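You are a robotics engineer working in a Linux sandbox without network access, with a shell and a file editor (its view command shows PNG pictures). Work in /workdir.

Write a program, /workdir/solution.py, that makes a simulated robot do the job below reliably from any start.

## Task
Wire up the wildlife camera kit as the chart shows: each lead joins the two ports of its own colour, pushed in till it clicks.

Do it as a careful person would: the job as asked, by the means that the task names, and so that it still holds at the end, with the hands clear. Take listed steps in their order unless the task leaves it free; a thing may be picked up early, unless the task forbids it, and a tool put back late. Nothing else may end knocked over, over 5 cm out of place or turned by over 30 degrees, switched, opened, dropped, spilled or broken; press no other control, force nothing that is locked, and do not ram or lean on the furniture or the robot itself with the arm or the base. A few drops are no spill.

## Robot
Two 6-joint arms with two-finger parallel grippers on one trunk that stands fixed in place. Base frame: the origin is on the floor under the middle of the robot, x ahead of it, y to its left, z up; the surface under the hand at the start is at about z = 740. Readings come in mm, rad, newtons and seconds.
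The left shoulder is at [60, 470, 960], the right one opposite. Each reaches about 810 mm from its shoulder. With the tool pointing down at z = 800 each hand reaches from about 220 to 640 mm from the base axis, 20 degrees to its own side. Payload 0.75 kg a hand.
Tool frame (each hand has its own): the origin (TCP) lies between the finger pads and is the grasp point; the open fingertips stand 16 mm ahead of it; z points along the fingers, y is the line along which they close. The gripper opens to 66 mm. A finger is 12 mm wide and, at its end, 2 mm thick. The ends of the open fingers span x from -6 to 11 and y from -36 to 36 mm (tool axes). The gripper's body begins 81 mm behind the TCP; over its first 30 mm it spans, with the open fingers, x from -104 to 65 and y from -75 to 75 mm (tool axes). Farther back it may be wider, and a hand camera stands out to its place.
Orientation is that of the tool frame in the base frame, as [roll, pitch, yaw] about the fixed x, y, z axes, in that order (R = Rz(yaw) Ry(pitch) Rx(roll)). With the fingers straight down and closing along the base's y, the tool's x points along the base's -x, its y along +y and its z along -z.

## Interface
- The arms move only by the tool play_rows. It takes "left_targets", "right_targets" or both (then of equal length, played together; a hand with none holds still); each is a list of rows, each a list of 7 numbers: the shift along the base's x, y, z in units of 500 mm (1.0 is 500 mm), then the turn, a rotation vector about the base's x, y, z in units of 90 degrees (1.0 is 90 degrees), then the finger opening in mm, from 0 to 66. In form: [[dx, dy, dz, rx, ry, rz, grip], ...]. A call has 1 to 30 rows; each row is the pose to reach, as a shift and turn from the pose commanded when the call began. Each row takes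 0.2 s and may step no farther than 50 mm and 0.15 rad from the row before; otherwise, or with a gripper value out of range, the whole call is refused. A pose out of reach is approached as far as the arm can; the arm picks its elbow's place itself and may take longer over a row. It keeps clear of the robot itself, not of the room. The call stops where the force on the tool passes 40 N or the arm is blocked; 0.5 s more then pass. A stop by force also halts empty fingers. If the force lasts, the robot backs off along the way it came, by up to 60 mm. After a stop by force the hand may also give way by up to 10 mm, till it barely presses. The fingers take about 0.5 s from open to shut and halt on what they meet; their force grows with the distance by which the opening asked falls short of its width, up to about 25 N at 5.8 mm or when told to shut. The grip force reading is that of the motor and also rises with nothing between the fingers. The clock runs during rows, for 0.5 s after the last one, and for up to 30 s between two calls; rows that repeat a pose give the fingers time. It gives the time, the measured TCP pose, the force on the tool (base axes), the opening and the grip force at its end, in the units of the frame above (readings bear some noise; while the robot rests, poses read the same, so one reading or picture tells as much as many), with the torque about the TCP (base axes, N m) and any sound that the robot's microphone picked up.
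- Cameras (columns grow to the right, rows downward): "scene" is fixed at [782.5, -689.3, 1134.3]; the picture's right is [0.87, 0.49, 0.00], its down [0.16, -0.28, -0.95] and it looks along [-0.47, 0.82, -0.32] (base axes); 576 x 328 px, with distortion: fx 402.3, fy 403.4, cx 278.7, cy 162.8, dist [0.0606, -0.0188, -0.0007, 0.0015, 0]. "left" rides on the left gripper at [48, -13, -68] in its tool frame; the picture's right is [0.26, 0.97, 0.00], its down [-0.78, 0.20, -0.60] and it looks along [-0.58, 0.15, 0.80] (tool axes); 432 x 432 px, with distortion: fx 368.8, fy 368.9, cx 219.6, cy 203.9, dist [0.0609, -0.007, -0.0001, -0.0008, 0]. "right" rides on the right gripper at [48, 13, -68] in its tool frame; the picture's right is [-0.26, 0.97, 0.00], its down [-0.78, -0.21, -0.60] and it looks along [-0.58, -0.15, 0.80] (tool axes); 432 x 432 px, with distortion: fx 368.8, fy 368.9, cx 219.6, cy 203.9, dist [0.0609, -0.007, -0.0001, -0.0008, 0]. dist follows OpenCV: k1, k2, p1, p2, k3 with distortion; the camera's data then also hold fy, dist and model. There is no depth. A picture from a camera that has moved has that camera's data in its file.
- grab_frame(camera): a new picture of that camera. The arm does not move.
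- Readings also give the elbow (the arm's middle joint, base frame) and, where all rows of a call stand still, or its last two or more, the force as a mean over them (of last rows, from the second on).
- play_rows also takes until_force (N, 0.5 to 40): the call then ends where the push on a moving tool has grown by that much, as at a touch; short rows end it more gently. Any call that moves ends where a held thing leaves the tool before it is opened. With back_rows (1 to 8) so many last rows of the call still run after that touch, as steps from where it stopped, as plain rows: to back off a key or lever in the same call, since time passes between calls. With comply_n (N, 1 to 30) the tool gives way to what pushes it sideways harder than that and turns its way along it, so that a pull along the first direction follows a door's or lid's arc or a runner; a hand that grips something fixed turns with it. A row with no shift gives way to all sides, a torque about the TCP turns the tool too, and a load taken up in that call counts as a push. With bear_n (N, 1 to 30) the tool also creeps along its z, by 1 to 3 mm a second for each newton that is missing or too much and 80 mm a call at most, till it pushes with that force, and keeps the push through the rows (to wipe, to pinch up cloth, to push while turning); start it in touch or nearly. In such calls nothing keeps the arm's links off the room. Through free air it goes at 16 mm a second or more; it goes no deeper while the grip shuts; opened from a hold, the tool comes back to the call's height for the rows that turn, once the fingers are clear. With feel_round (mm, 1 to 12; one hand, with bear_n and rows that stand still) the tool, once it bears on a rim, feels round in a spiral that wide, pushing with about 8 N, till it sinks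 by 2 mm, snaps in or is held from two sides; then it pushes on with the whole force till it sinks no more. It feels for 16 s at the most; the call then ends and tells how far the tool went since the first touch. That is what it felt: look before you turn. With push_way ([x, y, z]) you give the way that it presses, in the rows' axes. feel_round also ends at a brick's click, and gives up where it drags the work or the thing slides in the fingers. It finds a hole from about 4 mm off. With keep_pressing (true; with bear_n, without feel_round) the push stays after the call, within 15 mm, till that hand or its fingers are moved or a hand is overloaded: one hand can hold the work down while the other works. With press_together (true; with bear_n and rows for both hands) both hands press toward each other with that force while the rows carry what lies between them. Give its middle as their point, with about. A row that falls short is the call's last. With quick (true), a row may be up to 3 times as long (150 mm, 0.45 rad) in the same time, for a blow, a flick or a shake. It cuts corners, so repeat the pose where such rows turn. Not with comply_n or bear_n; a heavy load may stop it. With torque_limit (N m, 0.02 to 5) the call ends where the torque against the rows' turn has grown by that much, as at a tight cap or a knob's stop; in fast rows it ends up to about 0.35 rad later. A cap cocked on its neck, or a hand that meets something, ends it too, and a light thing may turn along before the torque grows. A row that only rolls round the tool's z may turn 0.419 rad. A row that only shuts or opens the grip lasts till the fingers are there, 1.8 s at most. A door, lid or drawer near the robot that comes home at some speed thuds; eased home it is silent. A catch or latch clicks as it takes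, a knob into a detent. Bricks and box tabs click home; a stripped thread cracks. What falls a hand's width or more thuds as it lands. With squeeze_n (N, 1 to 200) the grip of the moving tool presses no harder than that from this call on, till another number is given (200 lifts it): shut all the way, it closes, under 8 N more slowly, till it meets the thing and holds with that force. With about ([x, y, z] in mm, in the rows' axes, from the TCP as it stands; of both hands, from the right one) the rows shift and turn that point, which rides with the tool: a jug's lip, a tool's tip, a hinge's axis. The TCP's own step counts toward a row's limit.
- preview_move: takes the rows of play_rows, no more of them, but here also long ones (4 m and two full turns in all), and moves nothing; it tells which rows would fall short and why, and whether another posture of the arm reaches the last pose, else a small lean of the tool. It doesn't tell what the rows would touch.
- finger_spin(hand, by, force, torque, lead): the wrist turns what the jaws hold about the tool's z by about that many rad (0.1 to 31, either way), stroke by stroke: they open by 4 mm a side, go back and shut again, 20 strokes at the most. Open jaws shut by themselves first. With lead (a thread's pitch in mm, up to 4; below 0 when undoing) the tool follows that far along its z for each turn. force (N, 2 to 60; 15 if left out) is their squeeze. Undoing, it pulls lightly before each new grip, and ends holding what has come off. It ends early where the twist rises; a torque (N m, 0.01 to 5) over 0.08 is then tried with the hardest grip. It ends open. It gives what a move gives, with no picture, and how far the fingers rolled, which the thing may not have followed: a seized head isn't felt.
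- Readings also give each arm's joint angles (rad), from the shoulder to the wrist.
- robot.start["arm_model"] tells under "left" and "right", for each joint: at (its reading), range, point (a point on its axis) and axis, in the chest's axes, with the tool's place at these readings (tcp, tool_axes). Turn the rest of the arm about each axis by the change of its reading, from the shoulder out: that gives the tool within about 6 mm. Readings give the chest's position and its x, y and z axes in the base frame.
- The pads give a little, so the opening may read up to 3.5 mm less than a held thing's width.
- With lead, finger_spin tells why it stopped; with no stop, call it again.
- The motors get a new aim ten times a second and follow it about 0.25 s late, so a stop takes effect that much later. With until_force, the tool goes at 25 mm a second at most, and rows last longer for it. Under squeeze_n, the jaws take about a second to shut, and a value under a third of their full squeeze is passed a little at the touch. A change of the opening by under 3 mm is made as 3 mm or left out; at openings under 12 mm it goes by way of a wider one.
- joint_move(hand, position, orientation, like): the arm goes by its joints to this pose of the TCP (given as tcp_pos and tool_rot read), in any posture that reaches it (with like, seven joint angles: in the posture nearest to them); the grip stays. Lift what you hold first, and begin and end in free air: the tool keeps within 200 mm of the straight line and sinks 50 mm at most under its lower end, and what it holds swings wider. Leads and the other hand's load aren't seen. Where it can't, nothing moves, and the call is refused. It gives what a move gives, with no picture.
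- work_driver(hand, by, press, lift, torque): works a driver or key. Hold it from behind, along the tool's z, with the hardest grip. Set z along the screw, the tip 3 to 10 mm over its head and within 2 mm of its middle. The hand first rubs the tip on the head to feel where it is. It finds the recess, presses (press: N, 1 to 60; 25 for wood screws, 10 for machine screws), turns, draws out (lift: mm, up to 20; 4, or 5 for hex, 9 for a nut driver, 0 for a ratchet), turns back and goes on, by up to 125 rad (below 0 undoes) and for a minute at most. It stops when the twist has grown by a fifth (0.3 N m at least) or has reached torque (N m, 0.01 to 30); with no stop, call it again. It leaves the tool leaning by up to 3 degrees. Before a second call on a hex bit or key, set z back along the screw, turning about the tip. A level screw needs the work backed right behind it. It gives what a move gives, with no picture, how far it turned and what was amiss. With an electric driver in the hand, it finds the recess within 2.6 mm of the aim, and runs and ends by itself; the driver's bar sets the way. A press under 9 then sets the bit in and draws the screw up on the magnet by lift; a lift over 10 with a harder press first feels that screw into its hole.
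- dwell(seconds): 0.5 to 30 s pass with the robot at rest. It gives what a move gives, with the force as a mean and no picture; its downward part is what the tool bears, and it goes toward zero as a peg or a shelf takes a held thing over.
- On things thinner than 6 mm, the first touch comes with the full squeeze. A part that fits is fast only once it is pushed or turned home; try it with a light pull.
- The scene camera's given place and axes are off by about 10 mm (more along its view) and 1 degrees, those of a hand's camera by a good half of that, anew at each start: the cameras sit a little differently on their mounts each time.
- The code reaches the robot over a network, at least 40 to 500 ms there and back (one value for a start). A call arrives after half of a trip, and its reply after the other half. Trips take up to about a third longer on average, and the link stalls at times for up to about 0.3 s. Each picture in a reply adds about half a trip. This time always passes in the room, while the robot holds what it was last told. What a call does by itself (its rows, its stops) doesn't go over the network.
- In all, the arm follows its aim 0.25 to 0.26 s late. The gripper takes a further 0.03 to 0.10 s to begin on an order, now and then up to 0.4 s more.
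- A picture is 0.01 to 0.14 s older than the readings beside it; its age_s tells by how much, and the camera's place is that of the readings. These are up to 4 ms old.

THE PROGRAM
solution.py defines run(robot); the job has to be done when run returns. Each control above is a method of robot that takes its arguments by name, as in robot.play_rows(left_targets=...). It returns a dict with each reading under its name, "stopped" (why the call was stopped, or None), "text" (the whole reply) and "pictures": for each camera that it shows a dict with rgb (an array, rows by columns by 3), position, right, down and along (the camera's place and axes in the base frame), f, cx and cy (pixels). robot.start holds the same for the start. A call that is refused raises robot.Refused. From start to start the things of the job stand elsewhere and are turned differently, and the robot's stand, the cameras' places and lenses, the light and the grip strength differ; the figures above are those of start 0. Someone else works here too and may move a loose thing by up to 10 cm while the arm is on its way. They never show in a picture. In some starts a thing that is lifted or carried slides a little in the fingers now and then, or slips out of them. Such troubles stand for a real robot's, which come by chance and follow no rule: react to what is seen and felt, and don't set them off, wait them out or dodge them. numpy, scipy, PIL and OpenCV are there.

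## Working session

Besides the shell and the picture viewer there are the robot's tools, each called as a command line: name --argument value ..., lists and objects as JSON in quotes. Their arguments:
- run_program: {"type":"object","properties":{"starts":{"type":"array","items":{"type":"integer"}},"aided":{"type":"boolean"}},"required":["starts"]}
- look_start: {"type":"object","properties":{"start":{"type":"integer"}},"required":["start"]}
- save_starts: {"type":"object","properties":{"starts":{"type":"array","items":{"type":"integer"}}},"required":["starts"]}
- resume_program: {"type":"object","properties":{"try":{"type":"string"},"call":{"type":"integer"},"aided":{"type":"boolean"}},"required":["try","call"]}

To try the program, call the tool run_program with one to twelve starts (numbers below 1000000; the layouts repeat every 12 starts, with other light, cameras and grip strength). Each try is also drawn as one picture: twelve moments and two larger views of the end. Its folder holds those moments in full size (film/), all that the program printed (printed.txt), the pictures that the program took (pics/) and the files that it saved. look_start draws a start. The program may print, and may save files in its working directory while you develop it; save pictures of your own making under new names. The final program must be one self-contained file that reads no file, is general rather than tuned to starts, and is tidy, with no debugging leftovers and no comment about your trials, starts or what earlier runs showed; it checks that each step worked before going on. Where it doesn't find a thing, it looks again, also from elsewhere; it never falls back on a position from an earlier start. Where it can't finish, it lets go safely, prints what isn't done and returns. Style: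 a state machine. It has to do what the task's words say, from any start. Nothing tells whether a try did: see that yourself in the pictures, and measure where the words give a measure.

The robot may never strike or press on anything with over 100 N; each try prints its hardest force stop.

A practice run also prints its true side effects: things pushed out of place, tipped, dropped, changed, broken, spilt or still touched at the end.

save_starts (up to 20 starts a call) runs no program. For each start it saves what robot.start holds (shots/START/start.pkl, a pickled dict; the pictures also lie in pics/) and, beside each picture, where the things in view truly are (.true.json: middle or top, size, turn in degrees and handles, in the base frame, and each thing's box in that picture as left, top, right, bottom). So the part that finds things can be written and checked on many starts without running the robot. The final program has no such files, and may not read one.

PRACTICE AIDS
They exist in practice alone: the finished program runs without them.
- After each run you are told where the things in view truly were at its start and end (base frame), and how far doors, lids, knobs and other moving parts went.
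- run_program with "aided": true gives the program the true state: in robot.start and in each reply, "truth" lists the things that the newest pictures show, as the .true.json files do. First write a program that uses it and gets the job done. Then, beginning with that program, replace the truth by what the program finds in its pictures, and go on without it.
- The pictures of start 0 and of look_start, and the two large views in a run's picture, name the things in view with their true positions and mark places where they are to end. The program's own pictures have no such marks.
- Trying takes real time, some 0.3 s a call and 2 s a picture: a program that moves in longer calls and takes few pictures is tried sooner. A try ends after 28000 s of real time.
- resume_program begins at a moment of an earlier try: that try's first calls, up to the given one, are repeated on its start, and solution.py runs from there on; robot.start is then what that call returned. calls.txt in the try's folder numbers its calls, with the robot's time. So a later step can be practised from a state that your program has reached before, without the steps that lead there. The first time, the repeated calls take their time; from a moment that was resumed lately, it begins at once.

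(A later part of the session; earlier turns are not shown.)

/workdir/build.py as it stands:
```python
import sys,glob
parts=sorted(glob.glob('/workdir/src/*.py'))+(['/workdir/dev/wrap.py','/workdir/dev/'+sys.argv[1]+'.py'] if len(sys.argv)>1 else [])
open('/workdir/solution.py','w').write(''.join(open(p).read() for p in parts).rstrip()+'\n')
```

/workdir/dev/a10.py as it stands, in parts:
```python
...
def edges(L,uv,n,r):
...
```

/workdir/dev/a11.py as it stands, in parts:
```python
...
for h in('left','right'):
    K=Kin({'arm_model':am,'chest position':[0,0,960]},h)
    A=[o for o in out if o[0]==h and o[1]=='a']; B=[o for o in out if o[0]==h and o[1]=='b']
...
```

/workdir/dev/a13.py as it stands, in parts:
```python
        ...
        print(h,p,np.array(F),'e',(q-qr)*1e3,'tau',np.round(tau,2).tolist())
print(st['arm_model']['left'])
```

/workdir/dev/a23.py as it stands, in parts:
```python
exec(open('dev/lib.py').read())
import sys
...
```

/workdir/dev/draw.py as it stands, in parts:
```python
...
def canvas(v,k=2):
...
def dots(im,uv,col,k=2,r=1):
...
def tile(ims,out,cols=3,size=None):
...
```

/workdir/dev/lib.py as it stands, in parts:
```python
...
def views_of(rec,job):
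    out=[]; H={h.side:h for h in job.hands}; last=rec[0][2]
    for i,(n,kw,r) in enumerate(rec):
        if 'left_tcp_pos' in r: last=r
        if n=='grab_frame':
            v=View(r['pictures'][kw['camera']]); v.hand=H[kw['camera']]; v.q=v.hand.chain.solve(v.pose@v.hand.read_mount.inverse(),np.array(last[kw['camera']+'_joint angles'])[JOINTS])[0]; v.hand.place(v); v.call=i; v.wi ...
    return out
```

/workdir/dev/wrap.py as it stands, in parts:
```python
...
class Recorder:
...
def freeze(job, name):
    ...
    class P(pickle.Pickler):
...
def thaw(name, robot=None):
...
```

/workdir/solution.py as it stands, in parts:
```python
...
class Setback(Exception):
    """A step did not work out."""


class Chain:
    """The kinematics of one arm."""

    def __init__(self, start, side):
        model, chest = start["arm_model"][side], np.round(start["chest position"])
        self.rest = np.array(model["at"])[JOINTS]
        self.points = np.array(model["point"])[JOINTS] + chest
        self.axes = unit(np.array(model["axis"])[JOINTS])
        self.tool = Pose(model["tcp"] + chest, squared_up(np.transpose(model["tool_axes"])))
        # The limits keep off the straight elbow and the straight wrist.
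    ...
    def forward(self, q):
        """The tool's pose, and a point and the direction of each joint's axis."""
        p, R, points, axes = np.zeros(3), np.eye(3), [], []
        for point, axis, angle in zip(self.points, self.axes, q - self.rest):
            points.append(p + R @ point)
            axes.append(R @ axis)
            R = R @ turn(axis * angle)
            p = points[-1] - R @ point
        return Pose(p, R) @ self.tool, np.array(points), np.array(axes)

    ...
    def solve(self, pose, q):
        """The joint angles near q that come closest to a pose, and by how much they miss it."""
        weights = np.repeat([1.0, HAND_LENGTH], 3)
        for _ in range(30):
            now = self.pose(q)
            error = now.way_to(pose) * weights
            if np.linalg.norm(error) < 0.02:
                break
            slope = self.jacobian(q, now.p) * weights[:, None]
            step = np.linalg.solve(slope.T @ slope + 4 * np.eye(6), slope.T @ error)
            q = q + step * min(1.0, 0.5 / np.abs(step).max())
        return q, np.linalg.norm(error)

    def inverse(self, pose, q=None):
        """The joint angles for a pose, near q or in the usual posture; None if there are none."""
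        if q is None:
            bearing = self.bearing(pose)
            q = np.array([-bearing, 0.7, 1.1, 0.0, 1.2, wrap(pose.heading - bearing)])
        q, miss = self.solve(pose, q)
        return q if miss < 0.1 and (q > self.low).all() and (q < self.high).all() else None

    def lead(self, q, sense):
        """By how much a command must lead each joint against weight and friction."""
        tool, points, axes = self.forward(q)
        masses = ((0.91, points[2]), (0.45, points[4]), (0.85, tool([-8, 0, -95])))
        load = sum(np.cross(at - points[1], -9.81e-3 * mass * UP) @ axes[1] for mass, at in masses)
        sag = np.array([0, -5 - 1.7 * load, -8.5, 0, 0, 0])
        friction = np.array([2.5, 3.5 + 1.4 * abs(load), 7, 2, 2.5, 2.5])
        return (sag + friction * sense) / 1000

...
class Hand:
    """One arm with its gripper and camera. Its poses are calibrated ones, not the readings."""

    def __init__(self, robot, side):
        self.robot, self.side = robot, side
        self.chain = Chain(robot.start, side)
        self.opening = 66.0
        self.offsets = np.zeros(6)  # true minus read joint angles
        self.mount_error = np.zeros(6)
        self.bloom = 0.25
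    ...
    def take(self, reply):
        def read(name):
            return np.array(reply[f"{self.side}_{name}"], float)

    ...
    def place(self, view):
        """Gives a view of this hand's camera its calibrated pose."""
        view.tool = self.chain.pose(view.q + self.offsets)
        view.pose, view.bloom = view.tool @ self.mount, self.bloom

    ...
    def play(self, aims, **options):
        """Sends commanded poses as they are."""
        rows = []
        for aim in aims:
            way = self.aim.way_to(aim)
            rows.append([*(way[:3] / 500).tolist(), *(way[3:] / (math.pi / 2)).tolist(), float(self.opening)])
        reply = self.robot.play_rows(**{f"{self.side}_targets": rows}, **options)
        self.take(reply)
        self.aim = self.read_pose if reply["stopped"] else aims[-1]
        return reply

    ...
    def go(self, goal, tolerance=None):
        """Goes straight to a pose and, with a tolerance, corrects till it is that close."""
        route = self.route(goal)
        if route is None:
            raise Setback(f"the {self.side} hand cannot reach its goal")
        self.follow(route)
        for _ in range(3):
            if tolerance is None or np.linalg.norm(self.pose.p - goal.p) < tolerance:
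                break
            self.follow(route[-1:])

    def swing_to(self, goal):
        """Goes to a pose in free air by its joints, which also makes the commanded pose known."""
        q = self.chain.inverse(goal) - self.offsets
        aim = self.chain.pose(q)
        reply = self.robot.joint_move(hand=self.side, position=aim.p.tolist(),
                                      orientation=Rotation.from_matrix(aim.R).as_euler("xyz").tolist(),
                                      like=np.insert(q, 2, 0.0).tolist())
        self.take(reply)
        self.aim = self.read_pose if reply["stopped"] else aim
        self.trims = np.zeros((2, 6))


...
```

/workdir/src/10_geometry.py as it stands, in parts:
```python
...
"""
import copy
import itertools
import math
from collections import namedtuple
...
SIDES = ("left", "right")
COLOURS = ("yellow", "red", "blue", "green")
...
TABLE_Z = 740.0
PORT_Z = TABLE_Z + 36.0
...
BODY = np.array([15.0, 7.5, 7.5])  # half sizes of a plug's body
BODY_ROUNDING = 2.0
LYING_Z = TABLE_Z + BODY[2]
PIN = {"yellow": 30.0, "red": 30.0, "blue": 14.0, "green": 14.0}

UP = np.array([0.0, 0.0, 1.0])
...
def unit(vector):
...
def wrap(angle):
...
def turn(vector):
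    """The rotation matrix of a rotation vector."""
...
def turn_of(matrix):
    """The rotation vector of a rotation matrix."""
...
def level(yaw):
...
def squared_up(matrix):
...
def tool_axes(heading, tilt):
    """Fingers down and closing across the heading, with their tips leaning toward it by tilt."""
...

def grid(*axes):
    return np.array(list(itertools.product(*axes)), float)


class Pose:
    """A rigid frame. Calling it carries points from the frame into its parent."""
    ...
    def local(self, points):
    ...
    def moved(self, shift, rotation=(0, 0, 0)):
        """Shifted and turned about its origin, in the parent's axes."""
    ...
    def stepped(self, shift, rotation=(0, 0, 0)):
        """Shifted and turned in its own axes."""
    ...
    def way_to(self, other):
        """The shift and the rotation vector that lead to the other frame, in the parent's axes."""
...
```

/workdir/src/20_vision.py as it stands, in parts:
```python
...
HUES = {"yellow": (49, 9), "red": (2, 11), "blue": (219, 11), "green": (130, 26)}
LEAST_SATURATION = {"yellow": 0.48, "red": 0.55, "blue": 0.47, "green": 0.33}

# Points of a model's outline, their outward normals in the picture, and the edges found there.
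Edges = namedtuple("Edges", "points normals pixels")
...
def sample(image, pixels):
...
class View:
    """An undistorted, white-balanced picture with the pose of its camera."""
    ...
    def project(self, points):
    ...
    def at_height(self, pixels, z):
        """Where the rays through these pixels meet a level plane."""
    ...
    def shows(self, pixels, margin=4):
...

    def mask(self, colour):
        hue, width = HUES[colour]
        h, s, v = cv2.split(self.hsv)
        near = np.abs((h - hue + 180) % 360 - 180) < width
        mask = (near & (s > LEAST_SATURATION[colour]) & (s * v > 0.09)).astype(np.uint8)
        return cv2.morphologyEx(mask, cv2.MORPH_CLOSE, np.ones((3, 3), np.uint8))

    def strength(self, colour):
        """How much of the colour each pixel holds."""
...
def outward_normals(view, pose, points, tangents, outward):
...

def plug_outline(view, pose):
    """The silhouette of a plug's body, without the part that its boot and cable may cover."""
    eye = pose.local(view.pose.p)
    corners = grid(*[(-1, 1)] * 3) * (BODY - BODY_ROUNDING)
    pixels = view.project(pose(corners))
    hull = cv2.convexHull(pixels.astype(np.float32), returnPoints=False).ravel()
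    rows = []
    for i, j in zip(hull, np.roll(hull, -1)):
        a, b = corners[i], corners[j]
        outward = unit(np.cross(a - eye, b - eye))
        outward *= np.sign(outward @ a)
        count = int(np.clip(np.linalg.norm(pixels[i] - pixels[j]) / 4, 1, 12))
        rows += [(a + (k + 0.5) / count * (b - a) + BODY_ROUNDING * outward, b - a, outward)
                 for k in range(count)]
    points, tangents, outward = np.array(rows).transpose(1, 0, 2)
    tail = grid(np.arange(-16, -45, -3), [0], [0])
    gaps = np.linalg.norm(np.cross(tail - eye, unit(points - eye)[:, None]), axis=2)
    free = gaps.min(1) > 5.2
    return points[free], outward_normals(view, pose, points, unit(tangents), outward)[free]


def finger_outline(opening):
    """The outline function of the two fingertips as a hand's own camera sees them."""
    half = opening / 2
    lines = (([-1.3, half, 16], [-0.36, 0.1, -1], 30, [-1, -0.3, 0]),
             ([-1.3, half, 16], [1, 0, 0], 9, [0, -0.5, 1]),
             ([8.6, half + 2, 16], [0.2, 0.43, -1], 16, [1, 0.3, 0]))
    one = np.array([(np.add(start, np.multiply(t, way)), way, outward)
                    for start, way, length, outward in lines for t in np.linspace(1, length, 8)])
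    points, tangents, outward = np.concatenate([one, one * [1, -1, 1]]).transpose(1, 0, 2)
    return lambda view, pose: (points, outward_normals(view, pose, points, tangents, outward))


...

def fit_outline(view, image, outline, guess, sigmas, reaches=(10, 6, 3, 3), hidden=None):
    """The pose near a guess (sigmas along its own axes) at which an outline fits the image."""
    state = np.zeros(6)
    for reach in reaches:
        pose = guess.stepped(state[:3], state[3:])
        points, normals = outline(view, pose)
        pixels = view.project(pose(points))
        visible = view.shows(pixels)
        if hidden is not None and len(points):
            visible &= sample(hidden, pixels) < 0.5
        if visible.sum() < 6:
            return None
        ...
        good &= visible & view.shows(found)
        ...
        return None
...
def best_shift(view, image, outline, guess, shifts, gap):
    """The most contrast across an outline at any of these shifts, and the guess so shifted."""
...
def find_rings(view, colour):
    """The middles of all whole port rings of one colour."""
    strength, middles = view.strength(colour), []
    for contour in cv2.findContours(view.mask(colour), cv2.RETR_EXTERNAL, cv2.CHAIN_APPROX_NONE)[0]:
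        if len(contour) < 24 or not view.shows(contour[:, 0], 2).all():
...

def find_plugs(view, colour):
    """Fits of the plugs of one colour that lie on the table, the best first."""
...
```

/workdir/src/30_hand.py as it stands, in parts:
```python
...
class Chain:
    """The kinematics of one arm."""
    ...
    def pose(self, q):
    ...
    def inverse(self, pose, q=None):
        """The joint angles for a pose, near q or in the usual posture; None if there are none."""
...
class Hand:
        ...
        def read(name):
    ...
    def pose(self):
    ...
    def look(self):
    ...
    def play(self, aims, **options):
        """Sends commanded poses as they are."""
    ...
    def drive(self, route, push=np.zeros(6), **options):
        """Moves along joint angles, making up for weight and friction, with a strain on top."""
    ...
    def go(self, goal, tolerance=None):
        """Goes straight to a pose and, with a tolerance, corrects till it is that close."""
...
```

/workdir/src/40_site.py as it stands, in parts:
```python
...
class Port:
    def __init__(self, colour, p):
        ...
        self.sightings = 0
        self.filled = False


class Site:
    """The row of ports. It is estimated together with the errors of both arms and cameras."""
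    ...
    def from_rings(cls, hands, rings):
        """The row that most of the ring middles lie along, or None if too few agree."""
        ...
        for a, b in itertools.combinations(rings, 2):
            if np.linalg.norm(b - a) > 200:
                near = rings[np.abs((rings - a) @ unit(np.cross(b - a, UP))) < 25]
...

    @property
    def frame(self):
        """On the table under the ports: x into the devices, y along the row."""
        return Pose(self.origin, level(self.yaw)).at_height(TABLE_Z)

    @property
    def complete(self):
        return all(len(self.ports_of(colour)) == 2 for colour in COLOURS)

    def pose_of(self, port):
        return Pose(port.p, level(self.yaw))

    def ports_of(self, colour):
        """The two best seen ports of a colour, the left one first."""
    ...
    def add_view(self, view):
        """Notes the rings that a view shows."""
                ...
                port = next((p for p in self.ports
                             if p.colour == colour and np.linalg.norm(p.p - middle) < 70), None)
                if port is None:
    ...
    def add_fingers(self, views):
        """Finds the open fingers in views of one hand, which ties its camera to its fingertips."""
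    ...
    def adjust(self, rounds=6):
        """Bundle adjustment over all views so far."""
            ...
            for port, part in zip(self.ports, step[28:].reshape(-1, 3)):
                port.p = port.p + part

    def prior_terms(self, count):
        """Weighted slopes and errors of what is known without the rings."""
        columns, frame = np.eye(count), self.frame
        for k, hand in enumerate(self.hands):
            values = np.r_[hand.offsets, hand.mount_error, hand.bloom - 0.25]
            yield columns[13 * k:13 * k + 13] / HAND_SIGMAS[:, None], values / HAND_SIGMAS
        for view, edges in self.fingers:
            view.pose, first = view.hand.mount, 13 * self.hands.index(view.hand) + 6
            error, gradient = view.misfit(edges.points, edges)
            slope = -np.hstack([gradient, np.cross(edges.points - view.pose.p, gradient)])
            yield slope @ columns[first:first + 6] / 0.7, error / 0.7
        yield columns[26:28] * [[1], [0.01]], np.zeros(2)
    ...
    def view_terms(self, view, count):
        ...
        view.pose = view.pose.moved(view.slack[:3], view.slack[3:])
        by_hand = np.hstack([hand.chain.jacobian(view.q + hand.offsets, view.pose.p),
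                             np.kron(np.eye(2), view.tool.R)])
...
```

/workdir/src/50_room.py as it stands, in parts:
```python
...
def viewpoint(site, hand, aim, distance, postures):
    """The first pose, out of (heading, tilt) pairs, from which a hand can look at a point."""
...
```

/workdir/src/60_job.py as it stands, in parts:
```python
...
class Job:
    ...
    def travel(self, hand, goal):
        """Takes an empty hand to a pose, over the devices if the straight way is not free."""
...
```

```bash
cd /workdir
python3 - <<'E'
import pickle
rec=pickle.load(open('/workdir/runs/018_start5/rec.pkl','rb')); r=rec[12][2]; print({k:v for k,v in r.items() if k not in('text','truth','pictures') and not k.startswith(('right','chest'))}); print([t for t in rec[13][2]['truth'] if 'red' in t['name']])
E
cat > dev/e9.py <<'E'
def experiment(robot):
    job = thaw('/workdir/runs/018_start5/job.pkl', robot); L, R = job.hands; site = job.site
    port = site.ports_of('red')[0]; P = site.pose_of(port); held = job.held
    tip = lambda: P.local((L.pose @ held)([45, 0, 0]))
    at = lambda d, y=0, z=0: P.stepped([d - 45, y, z]) @ held.inverse()
    L.drive([L.chain.inverse(at(30, .3, -1), L.q)]); print(tip(), L.force); L.look()
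    L.opening = 28; L.play([L.aim] * 3); print(tip(), L.force, L.width); L.look()
    L.go(L.pose.moved([-15, 0, 25])); L.look()
    L.opening = 60; L.go(L.pose.moved([-25, 0, 45])); L.look()
    for s in (-.6, .6):
        job.travel(L, viewpoint(site, L, P.p, 150, [(site.yaw + s, 0.0)])); L.look()
    freeze(job, 'job.pkl')
E
python3 build.py e9
```

```text
{'stopped': None, 'time_s': 142.0, 'left_tcp_pos': [460.8, 120.4, 790.8], 'left_tool_rot': [-3.098, 0.351, -3.135], 'left_contact_force': [-36.5, 10.1, 0.0], 'left_wrist_torque': [-0.08, 0.07, -0.18], 'left_width': 13.9, 'left_gripper_force': 29.7, 'left_joint angles': [0.799, 0.679, 0.0, 1.525, -0.349, 0.688, 1.04], 'left_elbow': [224.0, 301.9, 1156.0], "left joints allow a turn about the tool's z of": [4.014, -1.92], 'heard': 'snap'}
[{'name': 'red lead', 'centre': [361.0, 45.0, 754.0], 'corners': [[335.0, -76.0, 748.0], [442.0, 125.0, 777.0], [414.0, 122.0, 773.0], [335.0, -76.0, 748.0]], 'top_z': 777.0}, {'name': 'red plug', 'centre': [475.0, 125.0, 776.0], 'size': [15.0, 15.0, 70.0], 'yaw': 174.0, 'tilt': 89, 'foot_top_z': [768.0, 784.0]}, {'name': 'red plug', 'centre': [340.0, -109.0, 747.0], 'size': [15.0, 15.0, 70.0], 'yaw': 172.0, 'tilt': 90, 'foot_top_z': [740.0, 755.0]}]
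```

resume_program --try "018_start5" --call 131 --aided true

```text
start 5: the program ran to its end; ended at 148 s after 8 calls; force stops 0; side effects: none; picture: runs/019_start5/film.png
truly, at the start (base frame, mm): blue lead middle [260.0, -36.0, 744.0]; blue plug middle [260.0, 121.0, 747.0], turned -93.0 degrees; blue plug middle [260.0, -193.0, 747.0], turned -90.0 degrees; yellow lead middle [305.0, 30.0, 743.0]; yellow plug middle [269.0, 242.0, 747.0], turned -87.0 degrees; yellow plug middle [340.0, -182.0, 747.0], turned -80.0 degrees; red lead middle [377.0, -50.0, 744.0]; red plug middle [377.0, 115.0, 747.0], turned -89.0 degrees; red plug middle [377.0, -215.0, 747.0], turned -94.0 degrees; green lead middle [429.0, -28.0, 743.0]; green plug middle [415.0, 178.0, 747.0], turned -93.0 degrees; green plug middle [443.0, -235.0, 747.0], turned -90.0 degrees
truly, at the end (base frame, mm): blue lead middle [260.0, -36.0, 744.0]; blue plug middle [260.0, 121.0, 747.0], turned -93.0 degrees; blue plug middle [260.0, -193.0, 747.0], turned -90.0 degrees; yellow lead middle [305.0, 30.0, 743.0]; yellow plug middle [269.0, 242.0, 747.0], turned -86.0 degrees; yellow plug middle [340.0, -182.0, 747.0], turned -80.0 degrees; red lead middle [361.0, 45.0, 754.0]; red plug middle [475.0, 125.0, 776.0], turned -138.0 degrees; red plug middle [340.0, -109.0, 747.0], turned 177.0 degrees; green lead middle [429.0, -28.0, 743.0]; green plug middle [415.0, 178.0, 747.0], turned -93.0 degrees; green plug middle [443.0, -235.0, 747.0], turned -90.0 degrees; wiring chart middle [768.0, -64.0, 873.0], turned -103.0 degrees
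[31.6  0.7 -1.5] [11.4 -8.6 -7.9]
[29.2 -0.9 -0.3] [ 3.4 -3.3 -4.5] 27.9
Traceback (most recent call last):
  File "solution.py", line 923, in run
    try: experiment(robot)
         ~~~~~~~~~~^^^^^^^
  File "solution.py", line 936, in experiment
    job.travel(L, viewpoint(site, L, P.p, 150, [(site.yaw + s, 0.0)])); L.look()
    ~~~~~~~~~~^^^^^^^^^^^^^^^^^^^^^^^^^^^^^^^^^^^^^^^^^^^^^^^^^^^^^^^^
  File "solution.py", line 818, in travel
    top = max(CRUISE_Z, now.p[2], goal.p[2])
                                  ^^^^^^
AttributeError: 'NoneType' object has no attribute 'p'
calls 8 real 6 s cpu 1
```

```bash
cd /workdir && python3 dev/sheet.py pics/s.png 3 500 $(ls runs/019_start5/pics/*.png | tail -6)
```

```text
(no output)
```

View /workdir/pics/s.png

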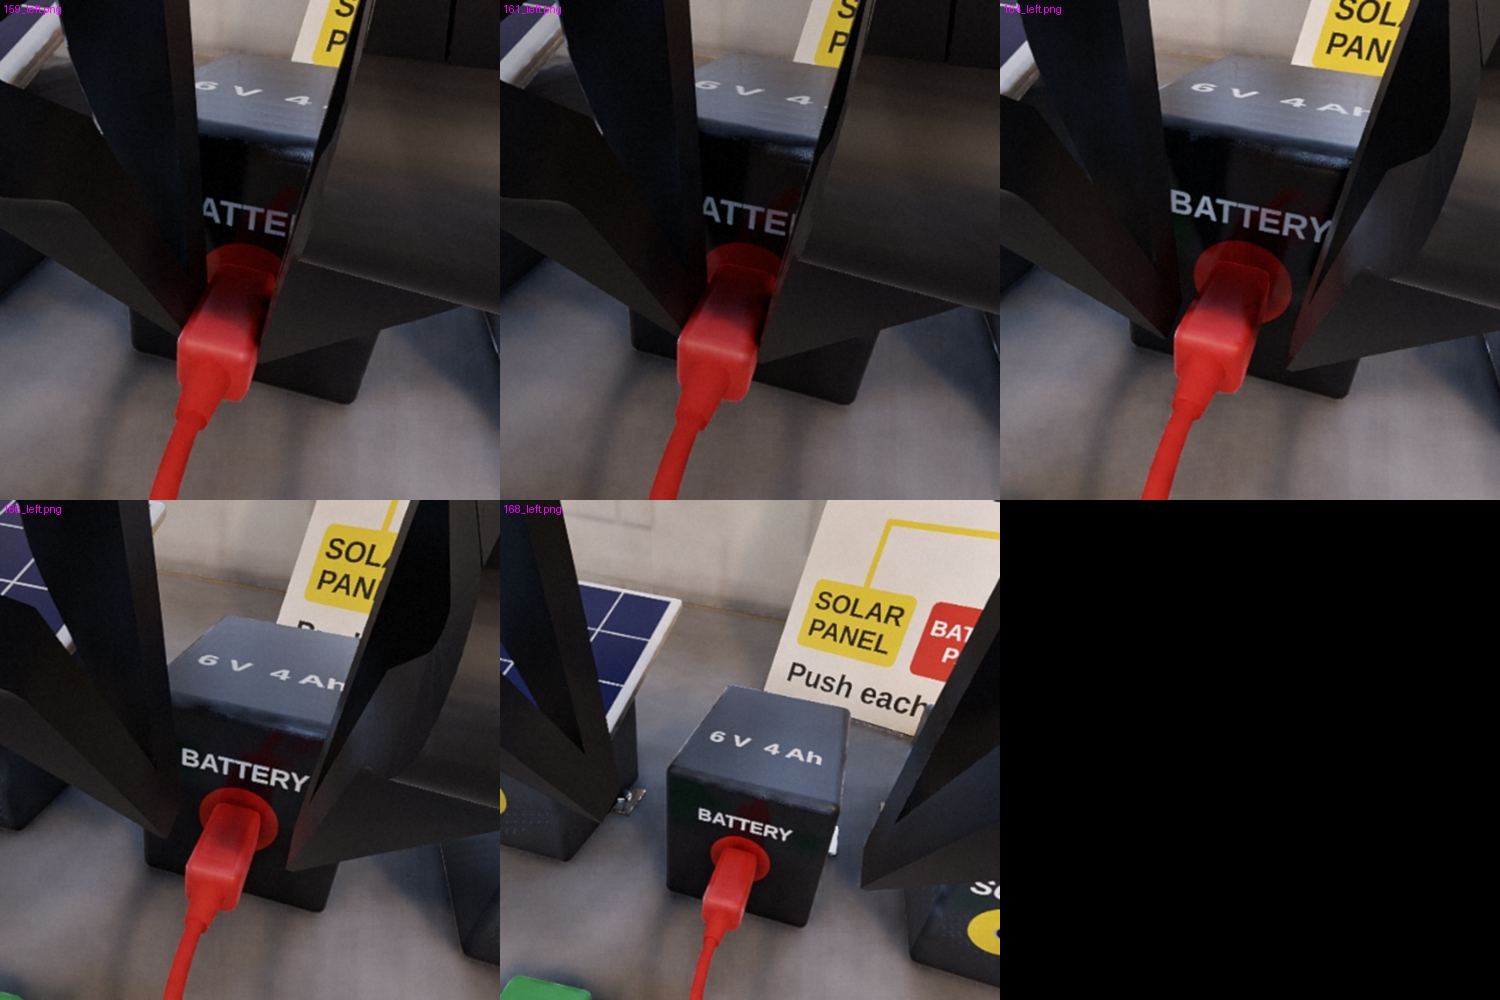

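```bash
cd /workdir
cat dev/e7.py; python3 - <<'E'
import pickle
d=pickle.load(open('/workdir/runs/011_start5/plate.pkl','rb')); print(len(d)); print(d[:3] if isinstance(d,list) else list(d.items())[:3])
E
```

```text
def experiment(robot):
    job = Job(robot); job.find_row(); job.calibrate(); L, R = job.hands
    job.use(L); job.use(R); shots = []
    R.swing_to(Pose([330, -190, 900], tool_axes(math.pi / 2, 0.9)))
    L.opening = 15
    for k, (hd, tilt) in enumerate(((0, 0), (-math.pi / 2, 0), (-math.pi / 4, 0), (0.7, 0))):
        L.swing_to(Pose([330, 20, 900], tool_axes(hd, tilt))); L.go(Pose([330, 20, 850], tool_axes(hd, tilt)))
        v = R.look(); shots.append((v.rgb, v.pose, L.pose, L.mount))
    R.swing_to(job.rest_pose(R))
    pickle.dump([(a, (b.p, b.R), (c.p, c.R), (d.p, d.R)) for a, b, c, d in shots], open('shots.pkl', 'wb')); freeze(job, 'job.pkl')
    out = []
    def preview(poses):
        rows = []
        for aim in poses:
            way = L.aim.way_to(aim); rows.append([*(way[:3] / 500).tolist(), *(way[3:] / (math.pi / 2)).tolist(), float(L.opening)])
        return robot.preview_move(left_targets=rows).get('left hand would fall short', '')
    L.swing_to(Pose([300, 250, 950], tool_axes(0.6, 0.2)))
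    cases = [(45, t, r, 782) for t in (-20, -10, 0, 10, 20, 30) for r in (0, 15, 30, 45, 55)] + [(h, t, 0, z) for h in (0, 90, -90, -45, 120) for t in (0, 25) for z in (757, 784)]
    for hd, t, r, z in cases:
        A = level(math.radians(hd)) @ turn([math.radians(r), 0, 0]) @ tool_axes(0, math.radians(t))
        xs = [330] + list(range(300, 150, -6)); txt = preview([Pose([x, 270, z], A) for x in xs])
        if not txt: out.append((hd, t, r, z, 0, '')); continue
        k = int(txt.split('row ')[1].split()[0].strip(',')) - 1
        if k > 0:
            xs = [330] + list(np.arange(xs[k - 1] + 2, xs[k] - 2, -1.0)); txt = preview([Pose([x, 270, z], A) for x in xs])
            k = int(txt.split('row ')[1].split()[0].strip(',')) - 1 if txt else -1
        out.append((hd, t, r, z, xs[k], txt.split(':')[1][:24] if txt else ''))
    pickle.dump(out, open('plate.pkl', 'wb'))
50
[(45, -20, 0, 782, np.float64(205.0), ' the arm would meet the '), (45, -20, 15, 782, np.float64(194.0), ' the arm would meet the '), (45, -20, 30, 782, np.float64(195.0), ' the arm would meet the ')]
```

```bash
cd /workdir && cat > dev/a26.py <<'E'
exec(open('dev/lib.py').read())
def loft(sections, spacing=9.0):
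    points = []
    for a, b in zip(sections, sections[1:]):
        for t in np.linspace(0, 1, math.ceil(abs(b[0] - a[0]) / spacing) + 1):
            z, x0, x1, y0, y1 = np.add(a, t * np.subtract(b, a))
            xs, ys = (np.linspace(lo, hi, math.ceil((hi - lo) / spacing) + 1) for lo, hi in ((x0, x1), (y0, y1)))
            points += [grid(xs, (y0, y1), [z]), grid((x0, x1), ys, [z])]
    return np.concatenate(points)
def hand_points(opening,side=-1):
    finger = loft([(16, -1.3, 8.6, 0, 2), (-40, -22, 21, 0, 25), (-52, -28, 25, 0, 27), (-76, -22, 17, 0, 27)],4) + [0, opening / 2, 0]
    return np.concatenate([finger, finger * [1, -1, 1], loft([(-77, -27, 17, -75, 75), (-102, -27, 17, -75, 75)],4),
        loft([(-95, -104, -30, -22, 22), (-140, -104, -30, -22, 22)]), loft([(-102, -35, 35, -35, 35), (-200, -35, 35, -35, 35)])])
H=hand_points(15); print(len(H))
for hd,t,r,z,x,_ in pickle.load(open('runs/011_start5/plate.pkl','rb')):
    A = level(math.radians(hd)) @ turn([math.radians(r), 0, 0]) @ tool_axes(0, math.radians(t)); P=Pose([0,0,z],A)(H); low=P[:,2]<836
    k=np.argmin(np.where(low,P[:,0],1e9)); print((hd,t,r,z),x,'%.0f'%(175.5-P[k,0]-x),H[k].round().astype(int),end=' | ' if r!=55 else '\n')
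E
python3 dev/a26.py
```

```text
3152
(45, -20, 0, 782) 205.0 -1 [ 24  34 -48] | (45, -20, 15, 782) 194.0 -0 [ 9 10 16] | (45, -20, 30, 782) 195.0 0 [ 9 10 16] | (45, -20, 45, 782) 196.0 -0 [ 9 10 16] | (45, -20, 55, 782) 196.0 -0 [ 9 10 16]
(45, -10, 0, 782) 211.0 -1 [ 24  34 -48] | (45, -10, 15, 782) 199.0 1 [ 21  32 -40] | (45, -10, 30, 782) 194.0 0 [ 9 10 16] | (45, -10, 45, 782) 195.0 0 [ 9 10 16] | (45, -10, 55, 782) 196.0 -0 [ 9 10 16]
(45, 0, 0, 782) 217.0 1 [ 25  34 -52] | (45, 0, 15, 782) 207.0 -1 [ 22  33 -44] | (45, 0, 30, 782) 196.0 0 [ 21  32 -40] | (45, 0, 45, 782) 195.0 -1 [ 9 10 16] | (45, 0, 55, 782) 195.0 -0 [ 9 10 16]
(45, 10, 0, 782) 223.0 1 [ 25  34 -52] | (45, 10, 15, 782) 214.0 -1 [ 24  34 -48] | (45, 10, 30, 782) 205.0 -2 [ 22  33 -44] | (45, 10, 45, 782) 195.0 -2 [ 21  32 -40] | (45, 10, 55, 782) 193.0 0 [ 9 10 16]
(45, 20, 0, 782) 228.0 1 [ 21  34 -64] | (45, 20, 15, 782) 220.0 1 [ 25  34 -52] | (45, 20, 30, 782) 212.0 -0 [ 25  34 -52] | (45, 20, 45, 782) 204.0 -2 [ 25  34 -52] | (45, 20, 55, 782) 201.0 -6 [ 25  34 -52]
(45, 30, 0, 782) 242.0 -5 [ 18  34 -72] | (45, 30, 15, 782) 228.0 -1 [ 25  34 -52] | (45, 30, 30, 782) 223.0 -4 [ 25  34 -52] | (45, 30, 45, 782) 218.0 -8 [ 25  34 -52] | (45, 30, 55, 782) 217.0 -13 [ 25  34 -52]
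(0, 0, 0, 757) 235.0 -34 [ 25   8 -52] | (0, 0, 0, 784) 202.0 -3 [ 24   8 -48] | (0, 25, 0, 757) 267.0 -17 [  35  -35 -102] | (0, 25, 0, 784) 268.0 -46 [ 21   8 -64] | (90, 0, 0, 757) 250.0 0 [-27  75 -77] | (90, 0, 0, 784) 208.0 1 [-26  34 -48] | (90, 25, 0, 757) 250.0 0 [-19  75 -77] | (90, 25, 0, 784) 209.0 1 [ -9  34 -52] | (-90, 0, 0, 757) 250.0 0 [-27 -75 -77] | (-90, 0, 0, 784) 208.0 1 [-26 -34 -48] | (-90, 25, 0, 757) 250.0 0 [-19 -75 -77] | (-90, 25, 0, 784) 209.0 1 [ -9 -34 -52] | (-45, 0, 0, 757) 238.0 3 [ 17 -75 -77] | (-45, 0, 0, 784) 217.0 -1 [ 24 -34 -48] | (-45, 25, 0, 757) 330 -62 [ 17 -75 -95] | (-45, 25, 0, 784) 330 -98 [ 21 -34 -64] | (120, 0, 0, 757) 247.0 7 [-27  75 -77] | (120, 0, 0, 784) 216.0 2 [-26  34 -48] | (120, 25, 0, 757) 231.0 2 [-19  75 -77] | (120, 25, 0, 784) 204.0 2 [-24  33 -44] | 
```

```bash
cd /workdir && cat > dev/a27.py <<'E'
exec(open('dev/lib.py').read())
job=thaw('runs/014_start5/job.pkl'); V=views_of(pickle.load(open('runs/014_start5/rec.pkl','rb')),job)[:5]; W=views_of(pickle.load(open('runs/019_start5/rec.pkl','rb')),job)[2:]
ims=[]
for rr in (2,2.5,3,3.5,4):
    BODY_ROUNDING=rr; out=[]
    for v in V[:4]:
        v.bloom=0; g=Pose([374,105,LYING_Z],level(1.58)); f=fit_outline(v,v.strength('red'),plug_outline,g,[8,8,8,.02,.02,.15],(10,6,3,3)); out.append('%.1f %.1f rms %.2f'%(f.pose.p[1],f.pose.p[2],f.rms))
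        if rr==3 and v in (V[2],V[3]):
            for im in (canvas(v,6),np.ascontiguousarray(cv2.resize(np.dstack([v.strength('red').clip(0,170)*1.5]*3).astype(np.uint8),None,fx=6,fy=6,interpolation=cv2.INTER_CUBIC))):
                X,n=plug_outline(v,f.pose); dots(im,v.project(f.pose(X)),(0,255,0),6,2); dots(im,f.edges.pixels,(255,255,0),6,1); ims.append(cv2.getRectSubPix(im,(640,800),tuple(v.project(f.pose.p)*6)))
    print(rr,out)
tile(ims[2:],'pics/s.png',2)
E
python3 dev/a27.py
```

```text
2 ['111.0 742.5 rms 0.26', '109.1 744.1 rms 0.29', '108.5 744.8 rms 0.34', '108.2 744.7 rms 0.43']
2.5 ['109.5 743.9 rms 0.27', '108.1 745.2 rms 0.29', '107.5 745.9 rms 0.29', '107.3 745.6 rms 0.41']
3 ['108.8 744.7 rms 0.22', '107.2 746.2 rms 0.27', '106.7 746.6 rms 0.29', '106.2 746.7 rms 0.46']
3.5 ['107.8 745.8 rms 0.27', '106.5 747.0 rms 0.25', '106.0 747.4 rms 0.33', '105.3 747.6 rms 0.49']
4 ['107.2 746.5 rms 0.27', '105.8 747.8 rms 0.27', '105.2 748.3 rms 0.35', '104.5 748.4 rms 0.48']
```

View /workdir/pics/s.png

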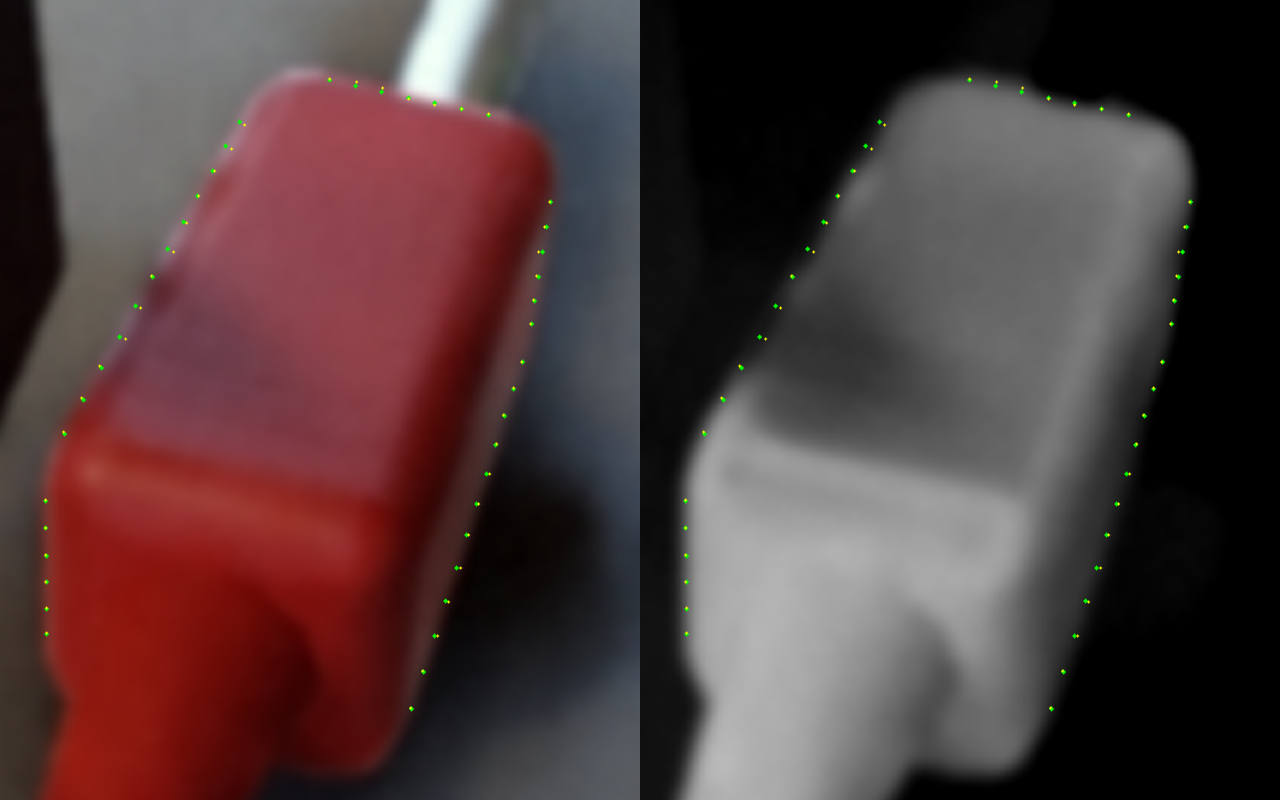

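```bash
cd /workdir && cp -r src /tmp/src_old && python3 - <<'E'
s=open('src/10_geometry.py').read()
s=s.replace("import copy\nimport itertools","import copy\nimport functools\nimport itertools")
s=s.replace('''BODY_ROUNDING = 2.0
LYING_Z = TABLE_Z + BODY[2]
PIN = {"yellow": 30.0, "red": 30.0, "blue": 14.0, "green": 14.0}
''','''BODY_ROUNDING = 3.0
LYING_Z = TABLE_Z + BODY[2]
CABLE_Z = TABLE_Z + 2.5
PIN = {"yellow": 30.0, "red": 30.0, "blue": 14.0, "green": 14.0}
SPAN = {"yellow": 410.0, "red": 310.0, "blue": 310.0, "green": 410.0}  # from body to body
''')
s=s.replace('''def grid(*axes):''','''def direction(heading):
    return np.array([math.cos(heading), math.sin(heading), 0.0])


def distance(a, b):
    return np.linalg.norm(np.subtract(a, b), axis=-1)


def grid(*axes):''')
open('src/10_geometry.py','w').write(s)

s=open('src/20_vision.py').read()
a=s.index('def plug_outline'); b=s.index('def finger_outline')
s=s[:a]+'''def plug_outline(view, pose):
    """The silhouette of a plug's body, without the part that its boot and cable may cover."""
    eye = pose.local(view.pose.p)
    corners = grid(*[(-1, 1)] * 3) * (BODY - BODY_ROUNDING)
    pixels = view.project(pose(corners))
    hull = cv2.convexHull(pixels.astype(np.float32), returnPoints=False).ravel()
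    starts, ends = corners[hull], corners[np.roll(hull, -1)]
    sides = unit(np.cross(starts - eye, ends - eye))
    sides *= np.sign((sides * starts).sum(1))[:, None]
    rows = list(zip(starts, unit(sides + np.roll(sides, 1, 0))))
    for a, b, side, length in zip(starts, ends, sides, distance(pixels[hull], pixels[np.roll(hull, -1)])):
        count = int(np.clip(length / 4, 1, 12))
        rows += [(a + (k + 0.5) / count * (b - a), side) for k in range(count)]
    cores, outward = np.array(rows).transpose(1, 0, 2)
    points = cores + (BODY_ROUNDING - SHEEN / view.scale(pose.p)) * outward
    sights = unit(points - eye)
    tail = grid(np.arange(-16, -45, -3), [0], [0])
    free = np.linalg.norm(np.cross(tail - eye, sights[:, None]), axis=2).min(1) > 5.2
    return points[free], outward_normals(view, pose, points, np.cross(sights, outward), outward)[free]


'''+s[b:]
s=s.replace('''"green": 0.33}
''','''"green": 0.33}
SHEEN = 0.6  # pixels along the rim of a plug in which gloss hides its colour
''')
s=s.replace('''    def mask(self, colour):''','''    def shadow(self, points):
        """The part of the picture that a convex thing with these corners covers."""
        mask = np.zeros(self.size[::-1], np.float32)
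        pixels = np.clip(self.project(points), -4000, 4000).astype(np.int32)
        return cv2.fillConvexPoly(mask, cv2.convexHull(pixels), 1)

    def mask(self, colour):''')
s=s.replace('''        mask = (near & (s > LEAST_SATURATION[colour]) & (s * v > 0.09)).astype(np.uint8)
''','''        mask = (near & (s > LEAST_SATURATION[colour]) & (s * v > 0.09)).astype(np.float32)
''')
s=s.replace('''def fit_outline(view, image, outline, guess, sigmas, reaches=(10, 6, 3, 3), hidden=None):
    """The pose near a guess (sigmas along its own axes) at which an outline fits the image."""
    state = np.zeros(6)
''','''def fit_outline(view, image, outline, guess, sigmas, reaches=(10, 6, 3, 3), hidden=None, start=None):
    """The pose near a guess (sigmas along its own axes) at which an outline fits the image."""
    state = np.zeros(6) if start is None else Pose().way_to(guess.inverse() @ start)
''')
s=s.replace('''cv2.findContours(view.mask(colour), cv2.RETR_EXTERNAL, cv2.CHAIN_APPROX_NONE)[0]:''','''cv2.findContours(mask, cv2.RETR_EXTERNAL, cv2.CHAIN_APPROX_NONE)[0]:''')
s=s.replace('''    strength, middles = view.strength(colour), []
''','''    mask, strength, middles = view.mask(colour).astype(np.uint8), view.strength(colour), []
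''')
a=s.index('def find_plugs')
s=s[:a]+'''def ridges(view, mask, z):
    """The middles of the patches and stripes in a mask, taken to lie at z, and their radii."""
    depth = cv2.distanceTransform(mask.astype(np.uint8), cv2.DIST_L2, 5)
    rows, columns = np.nonzero((depth >= cv2.dilate(depth, np.ones((5, 5))) - 0.2) & (depth > 1))
    spots = view.at_height(np.column_stack([columns, rows]), z)
    scales = view.scale(spots)
    sharp = scales > 0.6
    return spots[sharp], (depth[rows, columns] / scales)[sharp]


def find_plugs(view, colour, plausible):
    """Fits of the plugs of one colour that lie at plausible places on the table, the best first."""
    mask, strength, tried, fits = view.mask(colour), view.strength(colour), [], []
    spots, radii = ridges(view, mask, LYING_Z)
    for k in np.argsort(-radii):
        spot, scale = spots[k], view.scale(spots[k])
        if not 4.6 < radii[k] < 14 or any(distance(spot, t) < 12 for t in tried) or not plausible(spot):
            continue
        tried.append(spot)
        shifts = grid(np.arange(-15, 16, 2.5), (-2, 0, 2), [0])
        contrast, guess = max((best_shift(view, mask, plug_outline, Pose(spot, level(yaw)), shifts, 1.8 * scale)
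                               for yaw in np.radians(np.arange(0, 360, 12))), key=lambda pair: pair[0])
        if contrast < 0.4:
            continue
        tail = grid(np.arange(20, 36, 3), [0], [-1])
        ahead, behind = (sample(cv2.dilate(mask, np.ones((3, 3))), view.project(guess(tail * [s, 1, 1]))).mean()
                         for s in (1, -1))
        if ahead > behind:
            guess = guess.stepped([0, 0, 0], [0, 0, math.pi])
        fit = fit_outline(view, strength, plug_outline, guess, [8, 8, 2, 0.05, 0.06, 0.15],
                          (max(3, 4 * scale), max(3, 2 * scale), 3))
        if (fit and fit.share > 0.6 and abs(ahead - behind) > 0.3 and abs(fit.pose.p[2] - LYING_Z - 2) < 10
                and view.shows(view.project(fit.pose(grid((-13, 13), [0], [0])))).all()):
            fits.append(fit)
    fits.sort(key=lambda fit: -fit.share)
    return [fit for k, fit in enumerate(fits)
            if all(distance(fit.pose.p, better.pose.p) > 13 for better in fits[:k])]


def find_cable(view, colour):
    """Frames along those stretches of a cable that lie on the table clear of other leads."""
    mask, frames = view.mask(colour), []
    spots, radii = ridges(view, mask, CABLE_Z)
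    own, foreign = (view.at_height(np.argwhere(part)[:, ::-1], CABLE_Z)
                    for part in (mask, sum(view.mask(other) for other in COLOURS if other != colour)))
    for spot in spots[(radii > 1.4) & (radii < 4.2)]:
        if any(distance(spot, frame.p) < 10 for frame in frames) or (distance(foreign, spot) < 15).sum() > 8:
            continue
        near = own[distance(own, spot) < 16, :2] - spot[:2]
        (across, along), axes = np.linalg.eigh(near.T @ near / len(near))
        if across < 5 and along > 55 and np.linalg.norm(near.mean(0)) < 3:
            frames.append(Pose(spot, level(math.atan2(axes[1, 1], axes[0, 1]))))
    return frames


def track_plug(view, colour, guess, shifts, turns, sigmas, hidden=None):
    """The fit of a plug that is within these shifts and turns of a guess, or None."""
    mask, scale = view.mask(colour), view.scale(guess.p)
    _, start = max((best_shift(view, mask, plug_outline, guess.stepped([0, 0, 0], rotation), shifts, 1.5 * scale)
                    for rotation in turns), key=lambda pair: pair[0])
    fit = fit_outline(view, view.strength(colour), plug_outline, guess, sigmas,
                      (max(3, 2.5 * scale), max(3, 1.5 * scale), 3, 3), hidden, start)
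    return fit if fit and fit.share > 0.55 and len(fit.edges.points) >= 10 else None


def track_ring(view, colour, guess, sigma, hidden):
    """The pose of a partly hidden port near a guess, or None."""
    shifts = grid([0], *[np.linspace(-3, 3, 13) * sigma] * 2)
    _, start = best_shift(view, view.mask(colour) * (hidden < 0.5), ring_outline, guess, shifts, 4)
    fit = fit_outline(view, view.strength(colour), ring_outline, guess, [sigma] * 3 + [0.001, 0.01, 0.01],
                      (8, 5, 3, 3), hidden, start)
    return Pose(fit.pose.p, guess.R) if fit and fit.share > 0.6 and len(fit.edges.points) >= 10 else None


def finger_shadows(view, opening):
    """What each finger hides in a view of its own hand, the one nearer to the camera first."""
    half = opening / 2
    finger = np.concatenate([grid((-2, 9), (half - 0.3, half + 2), [16.5]),
                             grid((-24, 20), (half + 5, half + 27), [-45])])
    near = math.copysign(1, view.hand.mount.p[1])
    return [view.shadow(view.tool(finger * [1, sign, 1])) for sign in (near, -near)]


def plug_points(colour):
    """The corners of a plug's body and the tip of its pin."""
    return np.concatenate([grid(*[(-1, 1)] * 3) * BODY, grid([BODY[0] + PIN[colour]], (-2, 2), (-2, 2))])


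'''
open('src/20_vision.py','w').write(s)
E
cat > src/30_hand.py <<'E'
# -------------------------------------------------------------------------------------- arms

JOINTS = [0, 1, 3, 4, 5, 6]  # the readings hold a seventh, fixed joint
JOINT_STIFFNESS = np.array([72.0, 240.0, 227.0, 78.0, 100.0, 20.0])  # N m per rad
HAND_LENGTH = 200.0  # from the wrist to the TCP


class Setback(Exception):
    """A step did not work out."""


class Chain:
    """The kinematics of one arm."""

    def __init__(self, start, side):
        model, chest = start["arm_model"][side], np.round(start["chest position"])
        self.rest = np.array(model["at"])[JOINTS]
        self.points = np.array(model["point"])[JOINTS] + chest
        self.axes = unit(np.array(model["axis"])[JOINTS])
        self.tool = Pose(model["tcp"] + chest, squared_up(np.transpose(model["tool_axes"])))
        self.shoulder = self.points[1]
        # The limits keep off the straight elbow and the straight wrist.
        self.low, self.high = (np.array(model["range"])[JOINTS] + [0.1, -0.1]).T
        self.low[[2, 4]] = 0.45, 0.25

    def forward(self, q):
        """The tool's pose, and a point and the direction of each joint's axis."""
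        p, R, points, axes = np.zeros(3), np.eye(3), [], []
        for point, axis, angle in zip(self.points, self.axes, q - self.rest):
            points.append(p + R @ point)
            axes.append(R @ axis)
            R = R @ turn(axis * angle)
            p = points[-1] - R @ point
        return Pose(p, R) @ self.tool, np.array(points), np.array(axes)

    def pose(self, q):
        return self.forward(q)[0]

    def jacobian(self, q, point):
        _, points, axes = self.forward(q)
        return np.vstack([np.cross(axes, point - points).T, axes.T])

    def solve(self, pose, q):
        """The joint angles near q that come closest to a pose, and by how much they miss it."""
        weights = np.repeat([1.0, HAND_LENGTH], 3)
        for _ in range(20):
            now = self.pose(q)
            error = now.way_to(pose) * weights
            if np.linalg.norm(error) < 0.02:
                break
            slope = self.jacobian(q, now.p) * weights[:, None]
            step = np.linalg.solve(slope.T @ slope + 4 * np.eye(6), slope.T @ error)
            q = q + step * min(1.0, 0.5 / np.abs(step).max())
        return q, np.linalg.norm(error)

    def inverse(self, pose, q=None, spare=0.0):
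        """The joint angles for a pose, near q or in the usual posture; None if there are none."""
        wrist = pose([0, 0, -HAND_LENGTH]) - self.shoulder
        if np.linalg.norm(wrist) > 630:
            return None
        if q is None:
            bearing = math.atan2(wrist[1], wrist[0])
            q, miss = self.solve(pose, np.array([-bearing, 0.5, 1.3, 0.0, 1.2, wrap(pose.heading - bearing)]))
            q = wrap(q)
        else:
            q, miss = self.solve(pose, q)
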